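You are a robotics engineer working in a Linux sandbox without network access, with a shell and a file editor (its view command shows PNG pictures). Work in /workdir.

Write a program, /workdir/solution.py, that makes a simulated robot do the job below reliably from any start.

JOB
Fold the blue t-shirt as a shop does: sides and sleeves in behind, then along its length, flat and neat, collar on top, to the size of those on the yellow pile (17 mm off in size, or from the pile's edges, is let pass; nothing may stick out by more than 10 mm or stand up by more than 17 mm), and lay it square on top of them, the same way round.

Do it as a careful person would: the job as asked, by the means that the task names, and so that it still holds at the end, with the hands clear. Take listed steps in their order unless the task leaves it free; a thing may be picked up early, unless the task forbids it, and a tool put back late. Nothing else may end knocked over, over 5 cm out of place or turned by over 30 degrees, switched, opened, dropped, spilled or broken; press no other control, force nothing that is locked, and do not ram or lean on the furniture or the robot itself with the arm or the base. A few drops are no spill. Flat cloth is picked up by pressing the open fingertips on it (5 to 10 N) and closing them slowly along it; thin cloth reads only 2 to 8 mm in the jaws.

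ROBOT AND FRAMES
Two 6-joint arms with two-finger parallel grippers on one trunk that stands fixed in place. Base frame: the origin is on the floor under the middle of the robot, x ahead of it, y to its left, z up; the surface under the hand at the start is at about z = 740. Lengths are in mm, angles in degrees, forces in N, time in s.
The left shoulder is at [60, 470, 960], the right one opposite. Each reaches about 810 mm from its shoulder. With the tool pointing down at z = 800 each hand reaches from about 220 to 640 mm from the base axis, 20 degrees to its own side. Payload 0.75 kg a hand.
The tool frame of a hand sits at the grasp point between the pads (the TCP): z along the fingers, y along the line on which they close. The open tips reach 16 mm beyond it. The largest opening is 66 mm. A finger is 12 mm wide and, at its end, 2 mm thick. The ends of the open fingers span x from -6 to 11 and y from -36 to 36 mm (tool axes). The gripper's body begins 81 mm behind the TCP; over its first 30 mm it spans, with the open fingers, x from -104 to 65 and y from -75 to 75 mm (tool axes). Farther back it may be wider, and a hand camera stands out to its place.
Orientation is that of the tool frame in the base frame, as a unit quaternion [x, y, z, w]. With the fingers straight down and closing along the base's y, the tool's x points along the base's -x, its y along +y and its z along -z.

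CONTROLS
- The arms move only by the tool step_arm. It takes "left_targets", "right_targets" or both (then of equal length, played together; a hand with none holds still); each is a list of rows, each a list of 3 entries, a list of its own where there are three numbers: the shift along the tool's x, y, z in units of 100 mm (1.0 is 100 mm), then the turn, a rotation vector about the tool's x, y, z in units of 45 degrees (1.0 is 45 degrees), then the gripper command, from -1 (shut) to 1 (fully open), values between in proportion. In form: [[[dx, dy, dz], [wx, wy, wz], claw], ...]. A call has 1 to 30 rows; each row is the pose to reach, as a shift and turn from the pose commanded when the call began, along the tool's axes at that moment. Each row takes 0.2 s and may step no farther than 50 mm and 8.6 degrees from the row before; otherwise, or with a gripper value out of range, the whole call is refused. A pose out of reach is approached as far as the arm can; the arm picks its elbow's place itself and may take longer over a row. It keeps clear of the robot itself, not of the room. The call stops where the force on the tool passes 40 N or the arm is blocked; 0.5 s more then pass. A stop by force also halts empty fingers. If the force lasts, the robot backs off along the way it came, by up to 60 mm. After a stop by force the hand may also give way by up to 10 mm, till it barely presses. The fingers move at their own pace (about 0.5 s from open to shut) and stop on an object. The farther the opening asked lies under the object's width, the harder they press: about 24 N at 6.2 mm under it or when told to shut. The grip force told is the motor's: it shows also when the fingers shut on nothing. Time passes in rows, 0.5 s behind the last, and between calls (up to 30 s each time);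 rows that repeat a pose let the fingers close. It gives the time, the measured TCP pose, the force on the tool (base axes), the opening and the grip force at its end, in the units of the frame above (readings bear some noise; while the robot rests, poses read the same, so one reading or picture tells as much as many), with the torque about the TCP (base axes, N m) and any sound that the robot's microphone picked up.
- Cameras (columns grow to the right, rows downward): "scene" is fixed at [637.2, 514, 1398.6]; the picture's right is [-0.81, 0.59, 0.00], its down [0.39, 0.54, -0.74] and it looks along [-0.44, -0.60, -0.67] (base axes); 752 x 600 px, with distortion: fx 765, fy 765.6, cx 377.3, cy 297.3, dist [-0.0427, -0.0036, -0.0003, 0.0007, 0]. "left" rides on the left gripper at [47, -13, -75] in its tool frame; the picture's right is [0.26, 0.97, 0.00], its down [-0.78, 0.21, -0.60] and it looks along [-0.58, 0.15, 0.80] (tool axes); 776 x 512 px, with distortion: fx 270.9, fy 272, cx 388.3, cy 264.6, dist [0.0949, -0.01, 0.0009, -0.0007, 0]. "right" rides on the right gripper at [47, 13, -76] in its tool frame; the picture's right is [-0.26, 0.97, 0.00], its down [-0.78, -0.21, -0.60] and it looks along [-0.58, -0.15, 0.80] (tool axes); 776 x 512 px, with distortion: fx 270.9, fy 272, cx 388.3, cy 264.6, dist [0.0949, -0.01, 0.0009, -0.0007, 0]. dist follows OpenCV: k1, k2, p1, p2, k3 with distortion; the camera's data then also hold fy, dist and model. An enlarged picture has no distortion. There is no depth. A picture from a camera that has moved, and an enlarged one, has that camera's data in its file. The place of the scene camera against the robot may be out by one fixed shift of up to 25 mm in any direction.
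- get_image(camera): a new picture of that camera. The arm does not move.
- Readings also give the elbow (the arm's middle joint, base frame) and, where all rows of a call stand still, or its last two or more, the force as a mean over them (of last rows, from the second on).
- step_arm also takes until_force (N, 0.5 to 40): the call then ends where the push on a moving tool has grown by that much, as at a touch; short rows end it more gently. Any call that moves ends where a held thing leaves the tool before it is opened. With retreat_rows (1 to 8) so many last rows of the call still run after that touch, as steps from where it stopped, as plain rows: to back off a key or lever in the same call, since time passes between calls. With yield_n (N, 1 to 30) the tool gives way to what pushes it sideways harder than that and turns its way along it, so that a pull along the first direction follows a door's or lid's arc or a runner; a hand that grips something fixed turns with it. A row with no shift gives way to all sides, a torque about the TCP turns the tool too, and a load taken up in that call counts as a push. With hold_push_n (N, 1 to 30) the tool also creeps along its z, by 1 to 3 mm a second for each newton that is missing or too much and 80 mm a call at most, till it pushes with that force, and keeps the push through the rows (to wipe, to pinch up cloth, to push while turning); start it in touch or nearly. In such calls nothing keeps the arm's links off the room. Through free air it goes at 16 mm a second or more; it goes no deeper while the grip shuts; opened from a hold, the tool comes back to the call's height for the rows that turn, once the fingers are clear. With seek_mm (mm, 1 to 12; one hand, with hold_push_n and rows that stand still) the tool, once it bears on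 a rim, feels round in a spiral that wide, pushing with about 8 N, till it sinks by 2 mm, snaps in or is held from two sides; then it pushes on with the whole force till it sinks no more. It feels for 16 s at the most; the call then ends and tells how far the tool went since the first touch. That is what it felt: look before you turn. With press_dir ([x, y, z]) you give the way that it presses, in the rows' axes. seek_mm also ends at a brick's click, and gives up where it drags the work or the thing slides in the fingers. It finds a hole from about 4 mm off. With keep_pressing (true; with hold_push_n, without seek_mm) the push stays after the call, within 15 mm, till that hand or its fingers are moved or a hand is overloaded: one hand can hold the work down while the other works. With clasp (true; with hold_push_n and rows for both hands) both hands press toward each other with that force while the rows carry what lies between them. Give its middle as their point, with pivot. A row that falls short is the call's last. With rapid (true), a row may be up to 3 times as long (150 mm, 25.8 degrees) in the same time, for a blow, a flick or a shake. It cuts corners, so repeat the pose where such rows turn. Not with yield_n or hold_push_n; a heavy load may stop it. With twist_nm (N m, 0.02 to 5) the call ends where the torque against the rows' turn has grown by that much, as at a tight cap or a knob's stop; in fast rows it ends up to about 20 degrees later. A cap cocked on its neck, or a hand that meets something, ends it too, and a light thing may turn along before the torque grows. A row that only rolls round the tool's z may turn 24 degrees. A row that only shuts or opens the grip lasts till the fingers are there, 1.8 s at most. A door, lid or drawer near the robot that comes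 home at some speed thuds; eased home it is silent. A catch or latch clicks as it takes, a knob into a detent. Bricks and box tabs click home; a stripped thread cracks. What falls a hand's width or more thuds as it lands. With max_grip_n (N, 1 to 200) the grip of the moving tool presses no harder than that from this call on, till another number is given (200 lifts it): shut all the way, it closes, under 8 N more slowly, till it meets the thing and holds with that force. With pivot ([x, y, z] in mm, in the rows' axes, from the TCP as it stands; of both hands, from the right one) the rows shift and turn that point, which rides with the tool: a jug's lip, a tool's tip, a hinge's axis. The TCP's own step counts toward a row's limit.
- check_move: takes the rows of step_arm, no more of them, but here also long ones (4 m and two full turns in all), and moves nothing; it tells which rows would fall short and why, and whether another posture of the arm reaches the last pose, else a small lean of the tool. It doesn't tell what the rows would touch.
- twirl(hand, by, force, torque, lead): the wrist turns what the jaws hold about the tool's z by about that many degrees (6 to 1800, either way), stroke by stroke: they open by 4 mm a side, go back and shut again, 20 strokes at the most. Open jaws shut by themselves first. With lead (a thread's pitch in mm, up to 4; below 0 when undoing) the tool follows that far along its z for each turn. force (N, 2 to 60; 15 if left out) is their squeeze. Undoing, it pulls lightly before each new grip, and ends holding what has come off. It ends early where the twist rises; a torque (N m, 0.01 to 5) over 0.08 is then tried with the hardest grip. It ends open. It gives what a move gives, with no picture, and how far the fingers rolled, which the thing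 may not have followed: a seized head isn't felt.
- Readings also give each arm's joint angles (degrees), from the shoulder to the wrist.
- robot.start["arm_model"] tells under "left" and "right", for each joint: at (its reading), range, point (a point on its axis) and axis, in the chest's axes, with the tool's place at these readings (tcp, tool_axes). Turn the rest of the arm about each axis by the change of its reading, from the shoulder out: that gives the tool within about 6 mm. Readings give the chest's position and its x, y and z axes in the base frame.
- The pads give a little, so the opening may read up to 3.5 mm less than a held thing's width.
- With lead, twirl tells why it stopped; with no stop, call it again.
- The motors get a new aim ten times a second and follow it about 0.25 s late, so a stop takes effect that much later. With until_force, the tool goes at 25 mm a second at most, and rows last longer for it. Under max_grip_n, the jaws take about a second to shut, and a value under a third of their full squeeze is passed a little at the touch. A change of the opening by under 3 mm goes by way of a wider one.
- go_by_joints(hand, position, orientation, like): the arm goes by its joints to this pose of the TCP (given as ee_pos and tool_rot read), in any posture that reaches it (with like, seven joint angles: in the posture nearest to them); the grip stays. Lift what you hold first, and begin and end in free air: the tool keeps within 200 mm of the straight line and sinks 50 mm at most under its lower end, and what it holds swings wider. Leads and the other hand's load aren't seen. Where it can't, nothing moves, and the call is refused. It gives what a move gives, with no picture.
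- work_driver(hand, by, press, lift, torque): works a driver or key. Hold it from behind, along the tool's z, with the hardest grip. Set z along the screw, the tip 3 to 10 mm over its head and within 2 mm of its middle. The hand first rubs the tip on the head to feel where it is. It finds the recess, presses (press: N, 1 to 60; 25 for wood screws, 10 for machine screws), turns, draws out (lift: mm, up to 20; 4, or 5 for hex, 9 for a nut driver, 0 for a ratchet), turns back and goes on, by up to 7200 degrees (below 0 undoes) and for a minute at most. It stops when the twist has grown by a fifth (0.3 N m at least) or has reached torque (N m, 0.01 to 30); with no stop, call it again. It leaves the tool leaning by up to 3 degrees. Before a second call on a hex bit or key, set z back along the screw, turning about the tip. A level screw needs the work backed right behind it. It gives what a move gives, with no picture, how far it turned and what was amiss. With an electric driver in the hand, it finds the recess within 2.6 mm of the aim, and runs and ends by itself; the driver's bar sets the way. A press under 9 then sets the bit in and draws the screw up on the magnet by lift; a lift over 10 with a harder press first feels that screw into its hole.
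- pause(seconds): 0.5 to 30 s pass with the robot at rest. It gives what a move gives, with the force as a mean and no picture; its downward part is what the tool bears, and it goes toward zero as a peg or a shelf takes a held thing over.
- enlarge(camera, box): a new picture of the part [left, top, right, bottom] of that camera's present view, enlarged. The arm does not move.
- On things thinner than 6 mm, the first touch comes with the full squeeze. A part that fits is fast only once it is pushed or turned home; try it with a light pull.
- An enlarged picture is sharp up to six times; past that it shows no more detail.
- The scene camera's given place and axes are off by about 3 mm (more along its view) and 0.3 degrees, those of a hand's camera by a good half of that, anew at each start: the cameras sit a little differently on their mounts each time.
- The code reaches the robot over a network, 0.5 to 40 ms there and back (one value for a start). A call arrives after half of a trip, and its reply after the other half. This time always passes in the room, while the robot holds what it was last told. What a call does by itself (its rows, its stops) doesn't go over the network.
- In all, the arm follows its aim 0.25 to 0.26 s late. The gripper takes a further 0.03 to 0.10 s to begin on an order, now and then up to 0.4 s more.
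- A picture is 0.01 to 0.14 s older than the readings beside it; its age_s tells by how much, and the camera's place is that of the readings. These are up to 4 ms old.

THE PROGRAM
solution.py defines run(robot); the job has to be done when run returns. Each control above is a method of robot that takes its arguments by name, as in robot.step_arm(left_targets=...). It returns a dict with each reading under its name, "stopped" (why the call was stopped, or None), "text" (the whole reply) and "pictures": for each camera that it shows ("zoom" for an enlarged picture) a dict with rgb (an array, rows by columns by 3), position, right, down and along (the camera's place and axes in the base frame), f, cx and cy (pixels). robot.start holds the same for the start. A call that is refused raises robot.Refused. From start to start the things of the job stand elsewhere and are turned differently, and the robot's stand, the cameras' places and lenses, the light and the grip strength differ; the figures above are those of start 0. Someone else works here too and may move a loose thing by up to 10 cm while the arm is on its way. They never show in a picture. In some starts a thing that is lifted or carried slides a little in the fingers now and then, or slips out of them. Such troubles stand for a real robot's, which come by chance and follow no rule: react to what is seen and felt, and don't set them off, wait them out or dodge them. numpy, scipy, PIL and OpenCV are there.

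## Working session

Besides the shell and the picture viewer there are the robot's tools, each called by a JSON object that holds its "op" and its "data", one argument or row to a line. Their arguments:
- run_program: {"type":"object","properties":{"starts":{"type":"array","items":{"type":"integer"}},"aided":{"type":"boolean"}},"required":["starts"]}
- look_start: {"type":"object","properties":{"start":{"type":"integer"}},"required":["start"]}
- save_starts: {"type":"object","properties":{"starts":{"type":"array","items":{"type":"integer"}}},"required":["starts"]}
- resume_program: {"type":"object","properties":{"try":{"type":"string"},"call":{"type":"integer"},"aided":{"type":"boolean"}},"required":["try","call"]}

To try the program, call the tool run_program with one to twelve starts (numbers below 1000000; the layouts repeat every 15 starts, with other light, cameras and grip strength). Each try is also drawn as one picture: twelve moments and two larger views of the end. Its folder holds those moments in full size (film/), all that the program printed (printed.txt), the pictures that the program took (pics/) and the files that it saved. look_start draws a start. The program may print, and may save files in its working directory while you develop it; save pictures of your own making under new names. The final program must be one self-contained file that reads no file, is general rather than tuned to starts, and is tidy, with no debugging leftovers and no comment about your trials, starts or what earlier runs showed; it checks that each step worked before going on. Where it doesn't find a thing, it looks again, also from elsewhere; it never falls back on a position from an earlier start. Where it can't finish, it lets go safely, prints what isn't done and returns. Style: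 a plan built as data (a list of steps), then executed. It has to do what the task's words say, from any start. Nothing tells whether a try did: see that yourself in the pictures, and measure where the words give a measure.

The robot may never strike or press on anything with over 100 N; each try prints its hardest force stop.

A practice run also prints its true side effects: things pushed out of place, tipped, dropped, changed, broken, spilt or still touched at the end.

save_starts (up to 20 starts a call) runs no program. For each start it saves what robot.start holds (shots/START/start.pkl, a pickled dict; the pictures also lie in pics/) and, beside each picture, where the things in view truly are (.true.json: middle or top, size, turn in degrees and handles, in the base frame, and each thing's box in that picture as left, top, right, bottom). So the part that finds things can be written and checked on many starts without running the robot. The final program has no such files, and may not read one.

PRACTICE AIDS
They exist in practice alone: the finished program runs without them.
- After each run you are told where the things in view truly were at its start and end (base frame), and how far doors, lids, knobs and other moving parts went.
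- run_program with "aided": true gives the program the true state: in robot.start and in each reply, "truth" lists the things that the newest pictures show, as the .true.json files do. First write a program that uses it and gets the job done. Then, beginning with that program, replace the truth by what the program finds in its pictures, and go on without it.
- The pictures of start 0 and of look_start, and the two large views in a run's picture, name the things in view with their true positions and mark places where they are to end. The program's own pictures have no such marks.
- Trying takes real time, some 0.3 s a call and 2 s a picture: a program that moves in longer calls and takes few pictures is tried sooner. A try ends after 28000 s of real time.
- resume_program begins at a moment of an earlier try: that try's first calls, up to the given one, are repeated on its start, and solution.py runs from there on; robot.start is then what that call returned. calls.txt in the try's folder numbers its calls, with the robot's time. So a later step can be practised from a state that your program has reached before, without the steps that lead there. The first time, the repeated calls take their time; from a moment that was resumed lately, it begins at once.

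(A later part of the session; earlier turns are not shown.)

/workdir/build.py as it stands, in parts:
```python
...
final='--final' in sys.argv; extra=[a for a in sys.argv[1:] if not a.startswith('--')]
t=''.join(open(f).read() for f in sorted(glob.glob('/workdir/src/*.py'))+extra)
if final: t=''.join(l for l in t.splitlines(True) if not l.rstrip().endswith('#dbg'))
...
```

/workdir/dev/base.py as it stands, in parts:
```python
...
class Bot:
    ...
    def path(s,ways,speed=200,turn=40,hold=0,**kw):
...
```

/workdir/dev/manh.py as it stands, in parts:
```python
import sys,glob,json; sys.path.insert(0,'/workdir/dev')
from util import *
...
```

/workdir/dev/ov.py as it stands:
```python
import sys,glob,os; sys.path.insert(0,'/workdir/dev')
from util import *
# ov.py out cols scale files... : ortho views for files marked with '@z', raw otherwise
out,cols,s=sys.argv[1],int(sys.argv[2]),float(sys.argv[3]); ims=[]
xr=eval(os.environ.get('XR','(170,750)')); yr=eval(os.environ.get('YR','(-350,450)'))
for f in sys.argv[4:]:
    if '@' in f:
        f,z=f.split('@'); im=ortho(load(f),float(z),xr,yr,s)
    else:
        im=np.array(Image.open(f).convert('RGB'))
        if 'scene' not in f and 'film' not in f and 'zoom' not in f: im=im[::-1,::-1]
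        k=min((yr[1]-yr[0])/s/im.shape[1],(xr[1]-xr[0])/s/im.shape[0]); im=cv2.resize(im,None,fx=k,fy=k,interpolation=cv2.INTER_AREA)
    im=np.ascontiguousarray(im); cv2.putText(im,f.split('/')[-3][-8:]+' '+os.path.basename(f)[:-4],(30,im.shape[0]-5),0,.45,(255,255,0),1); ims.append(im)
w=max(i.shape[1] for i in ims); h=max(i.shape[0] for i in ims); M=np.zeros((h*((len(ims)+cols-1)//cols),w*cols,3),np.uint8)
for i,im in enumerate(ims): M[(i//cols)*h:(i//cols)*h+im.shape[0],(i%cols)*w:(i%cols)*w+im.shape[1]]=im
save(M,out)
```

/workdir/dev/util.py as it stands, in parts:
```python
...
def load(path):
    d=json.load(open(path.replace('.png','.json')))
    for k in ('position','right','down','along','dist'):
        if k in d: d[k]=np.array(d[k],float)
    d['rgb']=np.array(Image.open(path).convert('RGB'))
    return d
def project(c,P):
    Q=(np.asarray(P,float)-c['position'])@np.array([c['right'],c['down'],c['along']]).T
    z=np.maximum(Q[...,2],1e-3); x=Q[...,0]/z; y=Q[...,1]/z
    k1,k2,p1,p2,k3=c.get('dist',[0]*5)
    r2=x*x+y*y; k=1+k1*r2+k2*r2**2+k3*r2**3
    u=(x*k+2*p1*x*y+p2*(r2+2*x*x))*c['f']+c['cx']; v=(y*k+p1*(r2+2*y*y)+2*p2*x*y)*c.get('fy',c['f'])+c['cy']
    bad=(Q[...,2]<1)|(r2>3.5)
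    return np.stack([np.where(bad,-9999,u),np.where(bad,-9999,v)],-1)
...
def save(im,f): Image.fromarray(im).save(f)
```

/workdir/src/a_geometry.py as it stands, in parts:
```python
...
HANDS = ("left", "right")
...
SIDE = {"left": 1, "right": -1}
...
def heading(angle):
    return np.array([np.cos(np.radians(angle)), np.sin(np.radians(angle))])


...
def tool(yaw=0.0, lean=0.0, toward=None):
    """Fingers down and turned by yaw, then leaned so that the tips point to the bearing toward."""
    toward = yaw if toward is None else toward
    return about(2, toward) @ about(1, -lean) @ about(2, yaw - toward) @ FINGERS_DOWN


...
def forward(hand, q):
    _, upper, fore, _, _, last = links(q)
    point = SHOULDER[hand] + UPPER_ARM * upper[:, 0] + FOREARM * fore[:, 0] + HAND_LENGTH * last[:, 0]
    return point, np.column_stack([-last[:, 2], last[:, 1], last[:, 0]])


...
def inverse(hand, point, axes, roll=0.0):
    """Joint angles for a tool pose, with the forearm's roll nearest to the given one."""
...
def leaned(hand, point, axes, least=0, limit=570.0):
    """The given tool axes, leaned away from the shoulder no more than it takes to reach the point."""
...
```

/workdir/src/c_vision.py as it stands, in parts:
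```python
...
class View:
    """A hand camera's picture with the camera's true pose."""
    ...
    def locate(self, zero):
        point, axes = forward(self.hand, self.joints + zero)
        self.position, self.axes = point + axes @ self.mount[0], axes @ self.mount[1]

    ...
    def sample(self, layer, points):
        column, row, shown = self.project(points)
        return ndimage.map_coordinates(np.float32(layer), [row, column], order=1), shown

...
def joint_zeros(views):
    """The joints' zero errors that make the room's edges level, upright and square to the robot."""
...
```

{"op": "run_program", "data": {
  "starts": [5,7,10],
  "aided": true
}}

```text
start 5: the program ran to its end; ended at 24 s after 24 calls; force stops 0; side effects: none; picture: runs/032_start5/film.png
truly, at the start (base frame, mm): blue t-shirt middle [418.0, -138.0, 768.0], its own corners (two of the hem, then the upper outer ends) [[482.0, -182.0, 742.0], [387.0, -167.0, 741.0], [466.0, -66.0, 741.0], [460.0, -111.0, 776.0]], the middle of its top edge [448.0, -105.0, 769.0], 22% lying open; folded yellow t-shirt middle [433.0, 138.0, 771.0], turned -85.0 degrees; folded yellow t-shirt middle [445.0, 146.0, 750.0], turned -88.0 degrees; light switch rocker middle [733.0, 70.0, 1193.0], turned to 7.0 degrees (shut -7.0, open 7.0)
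truly, at the end (base frame, mm): blue t-shirt middle [418.0, -138.0, 768.0], its own corners (two of the hem, then the upper outer ends) [[482.0, -182.0, 742.0], [387.0, -167.0, 741.0], [466.0, -66.0, 741.0], [460.0, -111.0, 776.0]], the middle of its top edge [448.0, -105.0, 769.0], 22% lying open; folded yellow t-shirt middle [433.0, 138.0, 771.0], turned -85.0 degrees; folded yellow t-shirt middle [445.0, 146.0, 750.0], turned -88.0 degrees
truly, parts that move: light switch rocker turns from -7 (shut) to 7 (open) degrees: 7 at the start, 7 to 7 on the way, 7 at the end; brown carton left wall turns from 90 (shut) to 0 (open) degrees: 2 at the start, 2 to 2 on the way, 2 at the end; brown carton left bottom flap turns from 90 (shut) to 0 (open) degrees: 0 at the start, 0 to 0 on the way, 0 at the end; door lever turns from 0 (shut) to 40 (open) degrees: -0 at the start, -0 to -0 on the way, -0 at the end; brown carton left top flap turns from 90 (shut) to 0 (open) degrees: 0 at the start, 0 to 0 on the way, 0 at the end

start 7: the program ran to its end; ended at 24 s after 24 calls; force stops 0; side effects: none; picture: runs/032_start7/film.png
truly, at the start (base frame, mm): blue t-shirt middle [423.0, 50.0, 768.0], its own corners (two of the hem, then the upper outer ends) [[493.0, 16.0, 742.0], [396.0, 16.0, 741.0], [459.0, 129.0, 741.0], [460.0, 83.0, 777.0]], the middle of its top edge [447.0, 87.0, 769.0], 22% lying open; folded yellow t-shirt middle [399.0, 338.0, 771.0], turned -90.0 degrees; folded yellow t-shirt middle [409.0, 341.0, 750.0], turned -93.0 degrees; red tape gun middle [539.0, -306.0, 769.0], turned 10.0 degrees
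truly, at the end (base frame, mm): blue t-shirt middle [423.0, 50.0, 768.0], its own corners (two of the hem, then the upper outer ends) [[493.0, 16.0, 742.0], [396.0, 16.0, 741.0], [459.0, 129.0, 741.0], [460.0, 83.0, 777.0]], the middle of its top edge [447.0, 87.0, 769.0], 22% lying open; folded yellow t-shirt middle [399.0, 338.0, 771.0], turned -90.0 degrees; folded yellow t-shirt middle [409.0, 341.0, 750.0], turned -93.0 degrees; brown carton left wall middle [345.0, -455.0, 749.0], turned to 2.0 degrees (shut 90.0, open 0.0); brown carton left bottom flap middle [255.0, -455.0, 749.0], turned to 0.0 degrees (shut 90.0, open 0.0); brown carton left top flap middle [435.0, -455.0, 749.0], turned to 0.0 degrees (shut 90.0, open 0.0); red tape gun middle [539.0, -306.0, 769.0], turned 10.0 degrees; brown carton middle [345.0, -490.0, 742.0], turned -90.0 degrees; brown carton front bottom flap middle [251.0, -490.0, 742.0], turned to 0.0 degrees (shut 90.0, open 0.0); brown carton front top flap middle [439.0, -490.0, 742.0], turned to 0.0 degrees (shut 90.0, open 0.0)
truly, parts that move: brown carton left wall turns from 90 (shut) to 0 (open) degrees: 2 at the start, 2 to 2 on the way, 2 at the end; brown carton left bottom flap turns from 90 (shut) to 0 (open) degrees: 0 at the start, 0 to 0 on the way, 0 at the end; brown carton left top flap turns from 90 (shut) to 0 (open) degrees: 0 at the start, 0 to 0 on the way, 0 at the end; brown carton front bottom flap turns from 90 (shut) to 0 (open) degrees: 0 at the start, 0 to 0 on the way, 0 at the end; brown carton front top flap turns from 90 (shut) to 0 (open) degrees: 0 at the start, 0 to 0 on the way, 0 at the end; brown carton back wall turns from 90 (shut) to 0 (open) degrees: 178 at the start, 178 to 178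 on the way, 178 at the end; brown carton back bottom flap turns from 90 (shut) to 0 (open) degrees: 0 at the start, 0 to 0 on the way, 0 at the end; brown carton back top flap turns from 90 (shut) to 0 (open) degrees: 0 at the start, 0 to 0 on the way, 0 at the end

start 10: the program ran to its end; ended at 24 s after 24 calls; force stops 0; side effects: none; picture: runs/032_start10/film.png
truly, at the start (base frame, mm): blue t-shirt middle [436.0, -150.0, 768.0], its own corners (two of the hem, then the upper outer ends) [[478.0, -215.0, 742.0], [396.0, -165.0, 741.0], [508.0, -102.0, 741.0], [485.0, -141.0, 776.0]], the middle of its top edge [476.0, -131.0, 769.0], 22% lying open; folded yellow t-shirt middle [384.0, 95.0, 771.0], turned -91.0 degrees; folded yellow t-shirt middle [394.0, 97.0, 750.0], turned -94.0 degrees
truly, at the end (base frame, mm): blue t-shirt middle [436.0, -150.0, 768.0], its own corners (two of the hem, then the upper outer ends) [[478.0, -215.0, 742.0], [396.0, -165.0, 741.0], [508.0, -102.0, 741.0], [485.0, -141.0, 776.0]], the middle of its top edge [476.0, -131.0, 769.0], 22% lying open; folded yellow t-shirt middle [384.0, 95.0, 771.0], turned -91.0 degrees; folded yellow t-shirt middle [394.0, 97.0, 750.0], turned -94.0 degrees
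truly, parts that move: brown carton left wall turns from 90 (shut) to 0 (open) degrees: 2 at the start, 2 to 2 on the way, 2 at the end; brown carton left bottom flap turns from 90 (shut) to 0 (open) degrees: 0 at the start, 0 to 0 on the way, 0 at the end; door lever turns from 0 (shut) to 40 (open) degrees: -0 at the start, -0 to -0 on the way, -0 at the end; brown carton left top flap turns from 90 (shut) to 0 (open) degrees: 0 at the start, 0 to 0 on the way, 0 at the end
```

```bash
cd /workdir; cat > dev/lib.py <<'E'
import sys,os,glob,json,re,numpy as np,cv2,runpy
from PIL import Image
sys.path.insert(0,'/workdir/dev')
from util import load,save
_c=os.getcwd(); os.chdir('/tmp')
exec(''.join(open(f).read() for f in sorted(glob.glob('/workdir/src/*.py'))))
os.chdir(_c)
def log(*a): print(*a)
def views_of(run):
    "views of a try, from its log"
    L=[(m.group(1),int(m.group(2)),json.loads(m.group(3))) for m in re.finditer(r'look (\w+) (\d+) (.*)',open(run+'/log.txt').read())]
    fs=sorted(f for f in glob.glob(run+'/pics/*.png') if re.search(r'\d_(left|right).png',f))[-len(L):]
    V=[]
    for f,(h,n,(q,z)) in zip(fs,L):
        assert h in f,(f,h)
        v=View(h,load(f),np.array(q),np.array(z)); v.n=n; v.f=f; V.append(v)
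    return V
def top(v,z=742,xr=(170,720),yr=(-450,450),s=1.5,dim=True):
    xs=np.arange(xr[1],xr[0],-s); ys=np.arange(yr[1],yr[0],-s)
    P=np.stack(list(np.meshgrid(xs,ys,indexing='ij'))+[np.full((len(xs),len(ys)),z)],-1)
    c,r,ok=v.project(P); im=cv2.remap(v.rgb,np.float32(c),np.float32(r),cv2.INTER_LINEAR)
    if dim: im[~ok]=im[~ok]//2
    for x in range(200,800,100): cv2.line(im,(0,int((xr[1]-x)/s)),(8,int((xr[1]-x)/s)),(0,255,0)); cv2.putText(im,str(x),(9,int((xr[1]-x)/s)+4),0,.35,(0,255,0))
    for y in range(-600,700,100): cv2.line(im,(int((yr[1]-y)/s),0),(int((yr[1]-y)/s),8),(0,255,0)); cv2.putText(im,str(y),(int((yr[1]-y)/s)-10,18),0,.35,(0,255,0))
    return im
def raw(v,k=.5): return cv2.resize(v.rgb[::-1,::-1],None,fx=k,fy=k,interpolation=cv2.INTER_AREA)
def sheet(ims,cols,out='/workdir/view/a.png',names=None):
    w=max(i.shape[1] for i in ims); h=max(i.shape[0] for i in ims); M=np.zeros((h*((len(ims)+cols-1)//cols),w*cols,3),np.uint8)
    for i,im in enumerate(ims):
        im=np.ascontiguousarray(im)
        if names: cv2.putText(im,str(names[i]),(30,im.shape[0]-5),0,.45,(255,255,0),1)
        M[(i//cols)*h:(i//cols)*h+im.shape[0],(i%cols)*w:(i%cols)*w+im.shape[1]]=im
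    save(M,out)
E
python3 - <<'E'
import sys; sys.path.insert(0,'/workdir/dev')
from lib import *
V=views_of('runs/031_start1'); sheet([raw(v,.4) for v in V[0::2]+V[1::2]],4)
E
```

```text
(no output)
```

View /workdir/view/a.png

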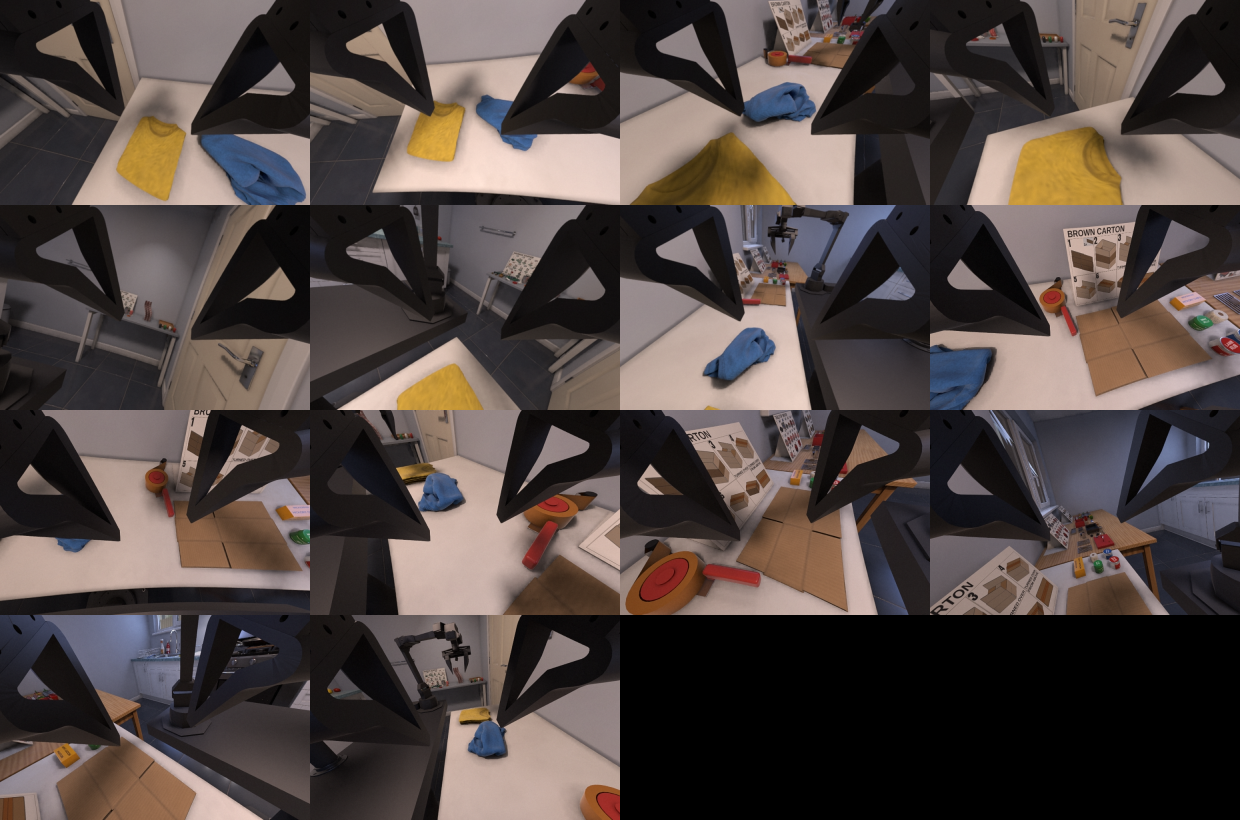

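```bash
cd /workdir; cat > dev/t1.py <<'E'
import sys; sys.path.insert(0,'/workdir/dev')
from lib import *
for run in ('031_start1','032_start5','032_start7','032_start10'):
    V=views_of('runs/'+run)
    for h in HANDS:
        W=[v for v in V if v.hand==h]
        for sub in ((0,1,2,3,4,5,6),(0,2,3,4),(1,2,4,6),(0,3,5,6)):
            t=time.time(); z=joint_zeros([W[i] for i in sub]); q=W[0].joints
            print(run,h,sub,z,forward(h,q+z)[0]-forward(h,q)[0],round(time.time()-t,2))
E
python3 dev/t1.py
```

```text
031_start1 left (0, 1, 2, 3, 4, 5, 6) [-1.3 -0.  -0.   5.9 -2.3 -0.5] [14.2  6.4  1.1] 0.32
031_start1 left (0, 2, 3, 4) [-1.2  0.   0.   6.  -2.4 -0.4] [15.   7.2  0.8] 0.17
031_start1 left (1, 2, 4, 6) [-1.2 -0.1 -0.1  5.9 -2.4 -0.4] [14.4  6.4  1.7] 0.16
031_start1 left (0, 3, 5, 6) [-0.5 -0.1 -0.1  6.  -2.3  0.4] [16.4 10.7  2.2] 0.16
031_start1 right (0, 1, 2, 3, 4, 5, 6) [ 0.4  0.   0.  -1.5 -0.1  1. ] [ 1.7 -2.1 -0.5] 0.33
031_start1 right (0, 2, 3, 4) [ 0.2  0.   0.  -1.5 -0.2  0.8] [ 2.4 -2.8 -0.4] 0.2
031_start1 right (1, 2, 4, 6) [ 0.4  0.   0.  -1.4  0.   0.9] [ 1.4 -2.4 -0.3] 0.18
031_start1 right (0, 3, 5, 6) [ 0.4 -0.  -0.  -1.5 -0.   1. ] [ 1.5 -2.4  0.1] 0.18
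032_start5 left (0, 1, 2, 3, 4, 5, 6) [ 0.9  0.   0.  -3.2  1.1 -0.9] [-6.4 -3.2  0. ] 0.29
032_start5 left (0, 2, 3, 4) [ 0.6 -0.  -0.  -3.2  1.2 -1.1] [-7.7 -4.2  0.5] 0.17
032_start5 left (1, 2, 4, 6) [ 0.8  0.   0.  -3.3  0.9 -1. ] [-6.4 -4.2  0.2] 0.17
032_start5 left (0, 3, 5, 6) [ 0.6  0.1  0.1 -3.   1.  -1.1] [-6.7 -3.9 -0.8] 0.17
032_start5 right (0, 1, 2, 3, 4, 5, 6) [ 0.3  0.   0.  -2.4  1.3 -0.8] [ 0.  -8.2 -0.1] 0.28
032_start5 right (0, 2, 3, 4) [ 0.3  0.1  0.1 -2.3  1.2 -0.7] [-0.  -7.9 -0.7] 0.16
032_start5 right (1, 2, 4, 6) [ 0.2  0.   0.  -2.3  1.2 -0.8] [ 0.1 -7.9 -0.1] 0.16
032_start5 right (0, 3, 5, 6) [ 0.3 -0.  -0.  -2.5  1.4 -0.7] [-0.1 -8.5  0.6] 0.16
032_start7 left (0, 1, 2, 3, 4, 5, 6) [ 0.3  0.1  0.1 -1.8 -0.1 -0.3] [-2.3 -3.8 -0.9] 0.29
032_start7 left (0, 2, 3, 4) [ 0.3  0.1  0.1 -1.8 -0.1 -0.3] [-2.3 -3.9 -1. ] 0.17
032_start7 left (1, 2, 4, 6) [ 0.3  0.1  0.1 -1.8 -0.1 -0.3] [-2.5 -4.1 -0.8] 0.17
032_start7 left (0, 3, 5, 6) [ 0.2  0.   0.  -1.8  0.1 -0.5] [-3.  -4.  -0.1] 0.17
032_start7 right (0, 1, 2, 3, 4, 5, 6) [ 0.6  0.   0.  -4.   1.1 -0.8] [  2.4 -10.9   0.3] 0.31
032_start7 right (0, 2, 3, 4) [ 0.4  0.1  0.1 -4.1  0.9 -0.9] [  3.5 -11.5  -0.2] 0.18
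032_start7 right (1, 2, 4, 6) [ 0.6  0.   0.  -3.9  1.1 -0.8] [  2.2 -10.5   0.4] 0.17
032_start7 right (0, 3, 5, 6) [ 0.3  0.   0.  -4.   1.2 -1. ] [  3.1 -12.4   0.3] 0.17
032_start10 left (0, 1, 2, 3, 4, 5, 6) [ 0.5  0.3  0.3 -1.  -2.2 -0.6] [ 5.9 -4.9 -3.2] 0.31
032_start10 left (0, 2, 3, 4) [ 0.4  0.2  0.2 -1.1 -2.  -0.6] [ 4.9 -5.  -1.9] 0.18
032_start10 left (1, 2, 4, 6) [ 0.5  0.3  0.3 -1.1 -2.2 -0.7] [ 5.5 -5.  -2.9] 0.17
032_start10 left (0, 3, 5, 6) [ 0.2  0.2  0.2 -1.  -2.  -0.8] [ 4.6 -5.7 -2.2] 0.18
032_start10 right (0, 1, 2, 3, 4, 5, 6) [-0.2  0.2  0.2 -0.3  0.5 -2. ] [-0.4 -2.6 -1.7] 0.3
032_start10 right (0, 2, 3, 4) [-0.1  0.1  0.1 -0.2  0.6 -2. ] [-1.  -2.3 -1.1] 0.17
032_start10 right (1, 2, 4, 6) [-0.2  0.1  0.1 -0.2  0.5 -2. ] [-0.5 -2.4 -1.3] 0.17
032_start10 right (0, 3, 5, 6) [ 0.   0.1  0.1 -0.4  0.7 -1.8] [-1.3 -2.3 -0.7] 0.17
```

```bash
cd /workdir; cat > dev/t2.py <<'E'
import sys; sys.path.insert(0,'/workdir/dev')
from lib import *
P={'031_start1':(396,341,-99,406,338,-102),'032_start5':(433,138,-85,445,146,-88),'032_start7':(399,338,-90,409,341,-93),'032_start10':(384,95,-91,394,97,-94)}
ims=[];names=[]
for run,p in P.items():
    V=views_of('runs/'+run)
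    for h in HANDS: joint_zeros([v for v in V if v.hand==h])
    L=[v for v in V if v.hand=='left']; R=[v for v in V if v.hand=='right']
    for v in ([L[0],L[1],L[3],L[5]] if p[1]>200 else [L[1],L[2],L[6],R[2]]):
        xr=(p[0]-160,p[0]+160); yr=(p[1]-140,p[1]+140); s=1.1
        im=top(v,779,xr,yr,s)
        u,w=heading(p[2]),heading(p[2]+90)
        C=np.array([np.array(p[:2])+i*94.5*u+j*114.5*w for i,j in((1,1),(1,-1),(-1,-1),(-1,1))])
        cv2.polylines(im,[np.int32(np.c_[(yr[1]-C[:,1])/s,(xr[1]-C[:,0])/s])],True,(255,0,255),1)
        ims.append(im); names.append(run+' '+v.hand+str(v.n))
sheet(ims,4,names=names)
E
python3 dev/t2.py
```

```text
(no output)
```

View /workdir/view/a.png

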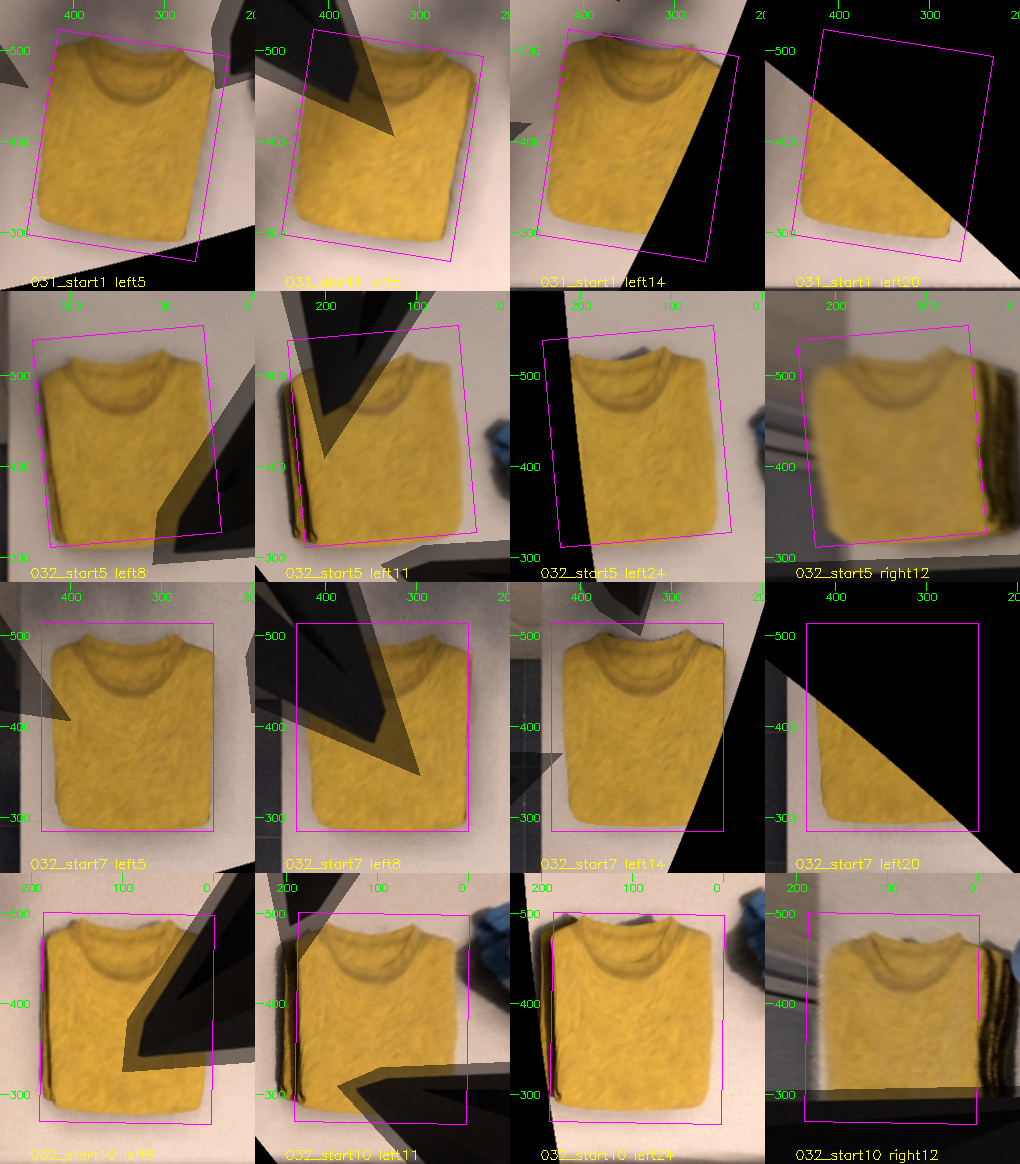

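```bash
cd /workdir; cat > dev/t2.py <<'E'
import sys; sys.path.insert(0,'/workdir/dev')
from lib import *
ims=[];names=[]
for run,dy in (('032_start5',-250),('032_start7',-50),('032_start10',-250)):
    V=views_of('runs/'+run)
    for h in HANDS: joint_zeros([v for v in V if v.hand==h])
    L=[v for v in V if v.hand=='left']; R=[v for v in V if v.hand=='right']
    for v in (L[1],L[6],R[1],R[6]):
        im=top(v,740,(100,780),(-400+dy,560+dy),2.8)
        for x in (147,725): cv2.line(im,(0,int((780-x)/2.8)),(999,int((780-x)/2.8)),(255,0,255))
        ims.append(im); names.append(run+' '+v.hand+str(v.n))
        xs=np.arange(110,200,.5)
        for y in (dy+50,dy+250):
            g,ok=v.sample(v.green,np.c_[xs,0*xs+y,0*xs+740]); print(run,v.hand,v.n,y,xs[np.argmax(np.diff(g)*ok[1:])],ok.mean())
sheet(ims,4,names=names)
E
python3 dev/t2.py
```

```text
032_start5 left 8 -200 196.5 0.6
032_start5 left 8 0 196.0 0.8166666666666667
032_start5 left 24 -200 197.5 1.0
032_start5 left 24 0 199.0 1.0
032_start5 right 9 -200 199.0 0.5666666666666667
032_start5 right 9 0 199.0 0.45
032_start5 right 25 -200 163.0 0.7722222222222223
032_start5 right 25 0 163.5 1.0
032_start7 left 8 0 171.5 0.6666666666666666
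032_start7 left 8 200 199.0 0.7722222222222223
032_start7 left 24 0 199.0 1.0
032_start7 left 24 200 110.0 0.0
032_start7 right 9 0 175.5 0.2722222222222222
032_start7 right 9 200 110.0 0.0
032_start7 right 25 0 199.0 1.0
032_start7 right 25 200 197.5 1.0
032_start10 left 8 -200 187.5 0.17777777777777778
032_start10 left 8 0 181.0 0.38333333333333336
032_start10 left 24 -200 199.0 0.6388888888888888
032_start10 left 24 0 147.5 1.0
032_start10 right 9 -200 173.0 0.6555555555555556
032_start10 right 9 0 171.5 0.6
032_start10 right 25 -200 110.0 0.0
032_start10 right 25 0 199.0 1.0
```

View /workdir/view/a.png

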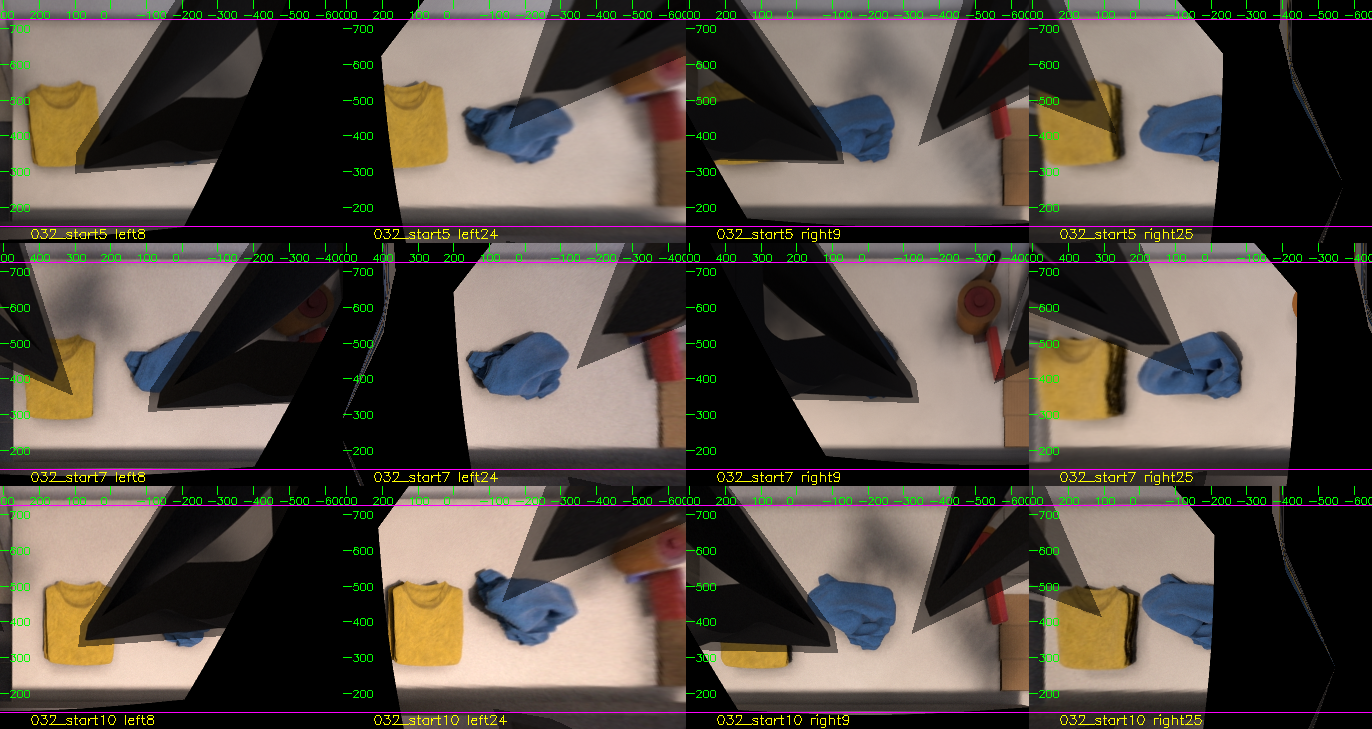

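```bash
cd /workdir; grep look runs/020_start7/log.txt | head -3; grep look runs/019_start7/log.txt | tail -4;  grep -h "pair" runs/007*/log.txt runs/006*/log.txt; ls runs/007_start7/pics runs/007_start0/pics| grep png | tr '\n' ' '; grep look runs/007_start7/log.txt | cut -c1-220 | tail -14; for r in 008 009 010 011 012 013 014 015 016 017 018; do echo $r $(ls runs/${r}_start7/pics | grep png | tail -3); done
```

```text
pair 1 3 458.79999999999995
pair 1 3 473.4000000000001
pair 1 3 446.5
000_left.png 000_right.png 000_scene.png 007_scene.png 010_left.png 013_left.png 019_scene.png 021_right.png 023_right.png 027_scene.png 035_scene.png 037_right.png 041_left.png 049_left.png 050_right.png 054_scene.png 062_scene.png 064_right.png 068_left.png 074_left.png 075_right.png 079_scene.png 085_scene.png 087_right.png 091_left.png 000_left.png 000_right.png 000_scene.png 007_scene.png 009_left.png 011_left.png 018_scene.png 020_right.png 022_right.png 026_scene.png 035_scene.png 037_right.png 041_left.png 050_left.png 051_right.png 054_scene.png 063_scene.png 065_right.png 069_left.png 075_left.png 076_right.png 080_scene.png 089_scene.png 091_right.png 095_left.png    look right call 32 {'own_corners': [[476.0, -27.0, 742.0], [257.0, 160.0, 748.0], [592.0, 46.0, 747.0], [256.0, -305.0, 744.0]], 'neck': [493.0, -197.0, 742.0], 'lies_open': 0.64, 'top_z': 775.0}
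   look left call 35 {'own_corners': [[476.0, -27.0, 742.0], [257.0, 160.0, 748.0], [592.0, 46.0, 747.0], [256.0, -305.0, 744.0]], 'neck': [493.0, -197.0, 742.0], 'lies_open': 0.64, 'top_z': 775.0}
   look left call 42 {'own_corners': [[477.0, -26.0, 742.0], [264.0, 163.0, 745.0], [592.0, 29.0, 748.0], [252.0, -294.0, 743.0]], 'neck': [494.0, -192.0, 744.0], 'lies_open': 0.63, 'top_z': 775.0}
   look right call 43 {'own_corners': [[477.0, -26.0, 742.0], [264.0, 163.0, 745.0], [592.0, 29.0, 748.0], [252.0, -294.0, 743.0]], 'neck': [494.0, -192.0, 744.0], 'lies_open': 0.63, 'top_z': 775.0}
   look scene call 46 {'own_corners': [[631.0, -236.0, 763.0], [589.0, 52.0, 742.0], [637.0, 102.0, 1081.0], [622.0, -272.0, 1088.0]], 'neck': [705.0, -77.0, 952.0], 'lies_open': 0.25, 'top_z': 1113.0}
   look scene call 53 {'own_corners': [[597.0, -202.0, 749.0], [559.0, 95.0, 742.0], [260.0, 146.0, 763.0], [278.0, -277.0, 741.0]], 'neck': [404.0, -60.0, 754.0], 'lies_open': 0.68, 'top_z': 773.0}
   look right call 55 {'own_corners': [[597.0, -202.0, 749.0], [559.0, 95.0, 742.0], [260.0, 146.0, 763.0], [278.0, -277.0, 741.0]], 'neck': [404.0, -60.0, 754.0], 'lies_open': 0.68, 'top_z': 773.0}
   look left call 58 {'own_corners': [[597.0, -202.0, 749.0], [559.0, 95.0, 742.0], [260.0, 146.0, 763.0], [278.0, -277.0, 741.0]], 'neck': [404.0, -60.0, 754.0], 'lies_open': 0.68, 'top_z': 773.0}
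   look left call 63 {'own_corners': [[596.0, -192.0, 760.0], [551.0, 76.0, 741.0], [282.0, 157.0, 763.0], [295.0, -283.0, 741.0]], 'neck': [413.0, -57.0, 750.0], 'lies_open': 0.65, 'top_z': 771.0}
   look right call 64 {'own_corners': [[596.0, -192.0, 760.0], [551.0, 76.0, 741.0], [282.0, 157.0, 763.0], [295.0, -283.0, 741.0]], 'neck': [413.0, -57.0, 750.0], 'lies_open': 0.65, 'top_z': 771.0}
   look scene call 67 {'own_corners': [[629.0, -189.0, 1159.0], [639.0, 29.0, 1136.0], [689.0, 52.0, 800.0], [648.0, -272.0, 800.0]], 'neck': [608.0, -82.0, 742.0], 'lies_open': 0.15, 'top_z': 1164.0}
   look scene call 74 {'own_corners': [[234.0, -198.0, 780.0], [290.0, 59.0, 747.0], [559.0, 70.0, 765.0], [563.0, -231.0, 741.0]], 'neck': [592.0, -77.0, 742.0], 'lies_open': 0.78, 'top_z': 780.0}
   look right call 76 {'own_corners': [[234.0, -198.0, 780.0], [290.0, 59.0, 747.0], [559.0, 70.0, 765.0], [563.0, -231.0, 741.0]], 'neck': [592.0, -77.0, 742.0], 'lies_open': 0.78, 'top_z': 780.0}
   look left call 79 {'own_corners': [[234.0, -198.0, 780.0], [290.0, 59.0, 747.0], [559.0, 70.0, 765.0], [563.0, -231.0, 741.0]], 'neck': [592.0, -77.0, 742.0], 'lies_open': 0.78, 'top_z': 780.0}
008 044_scene.png
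009 045_scene.png
010 053_scene.png 055_scene.png 059_scene.png
011 029_scene.png 035_scene.png
012 055_left.png 056_right.png 061_scene.png
013 059_scene.png
014 090_left.png 093_scene.png 097_scene.png
015 090_left.png 094_scene.png 098_scene.png
016 048_right.png 053_scene.png 059_scene.png
017 177_right.png 179_right.png 184_scene.png
018 042_right.png 051_scene.png 057_scene.png
```

```bash
cd /workdir; XR="(170,720)" YR="(-380,380)" python3 dev/ov.py view/a.png 3 1.65 runs/007_start7/pics/026_scene.png runs/007_start7/pics/035_scene.png@745 runs/007_start0/pics/035_scene.png@745 runs/007_start7/pics/063_scene.png@745 runs/018_start7/pics/051_scene.png runs/020_start7/pics/059_scene.png@745 runs/018_start7/pics/057_scene.png@745  2>&1 | tail -1 || true; ls runs/020_start7/pics runs/018_start7/pics | grep scene.png | tr '\n' ' '; grep look runs/018_start7/log.txt runs/016_start7/log.txt runs/017_start7/log.txt | cut -c1-250
```

```text
FileNotFoundError: [Errno 2] No such file or directory: 'runs/020_start7/pics/059_scene.json'
038_scene.png 051_scene.png 057_scene.png 060_scene.png 077_scene.png 083_scene.png 
```

```bash
cd /workdir; cat > dev/t3.py <<'E'
import sys,copy; sys.path.insert(0,'/workdir/dev')
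from lib import *
V=views_of('runs/032_start7'); base={v.hand:v for v in V}
def fake(h,p,R):
    v=copy.copy(base[h]); v.joints=inverse(h,p,R); v.locate(np.zeros(6)); return v
ims=[]
for y0 in (20,-100,-230):
    xs=np.arange(720,170,-3.); ys=np.arange(y0+330,y0-330,-3.); P=np.stack(list(np.meshgrid(xs,ys,indexing='ij'))+[np.full((len(xs),len(ys)),745)],-1)
    row=[]
    for h in HANDS:
      for x,lean in ((270,0),(400,14)):
        y=SIDE[h]*max(SIDE[h]*y0+170,120); p=np.array([x,y,1180.]); R=leaned(h,p,tool(-SIDE[h]*20,lean))
        v=fake(h,p,R); ok=v.project(P)[2]; print(y0,h,p,inverse(h,p,R).round(),round(np.degrees(np.arccos(-R[2,2]))))
        im=np.uint8(ok[...,None]*np.array([200,200,200])); cv2.rectangle(im,(27,27),(193,165),(255,0,0)); row.append(im)
    ims+=row+[np.uint8(sum(r/4 for r in row))]
sheet(ims,5)
E
python3 dev/t3.py
```

```text
20 left [ 270.  190. 1180.] [-53.   3.  62.   0. 114. -33.] 0
20 left [ 400.  190. 1180.] [-42.  11.  53.   5. 101. -20.] 16
20 right [ 270. -150. 1180.] [ 57.  11.  52.   0. 117.  37.] 0
20 right [ 400. -150. 1180.] [46. 13. 52. -6. 94. 25.] 22
-100 left [ 270.  120. 1180.] [-59.  10.  54.   0. 108. -39.] 8
-100 left [ 400.  120. 1180.] [-49.  13.  54.   7.  87. -28.] 27
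-100 right [ 270. -270. 1180.] [ 44.  -9.  77.   0. 112.  24.] 0
-100 right [ 400. -270. 1180.] [32.  2. 65. -3. 99. 11.] 14
-230 left [ 270.  120. 1180.] [-59.  10.  54.   0. 108. -39.] 8
-230 left [ 400.  120. 1180.] [-49.  13.  54.   7.  87. -28.] 27
-230 right [ 270. -400. 1180.] [ 18. -22.  88.   0. 113.  -2.] 0
-230 right [ 400. -400. 1180.] [10. -8. 76.  2. 97. -9.] 14
```

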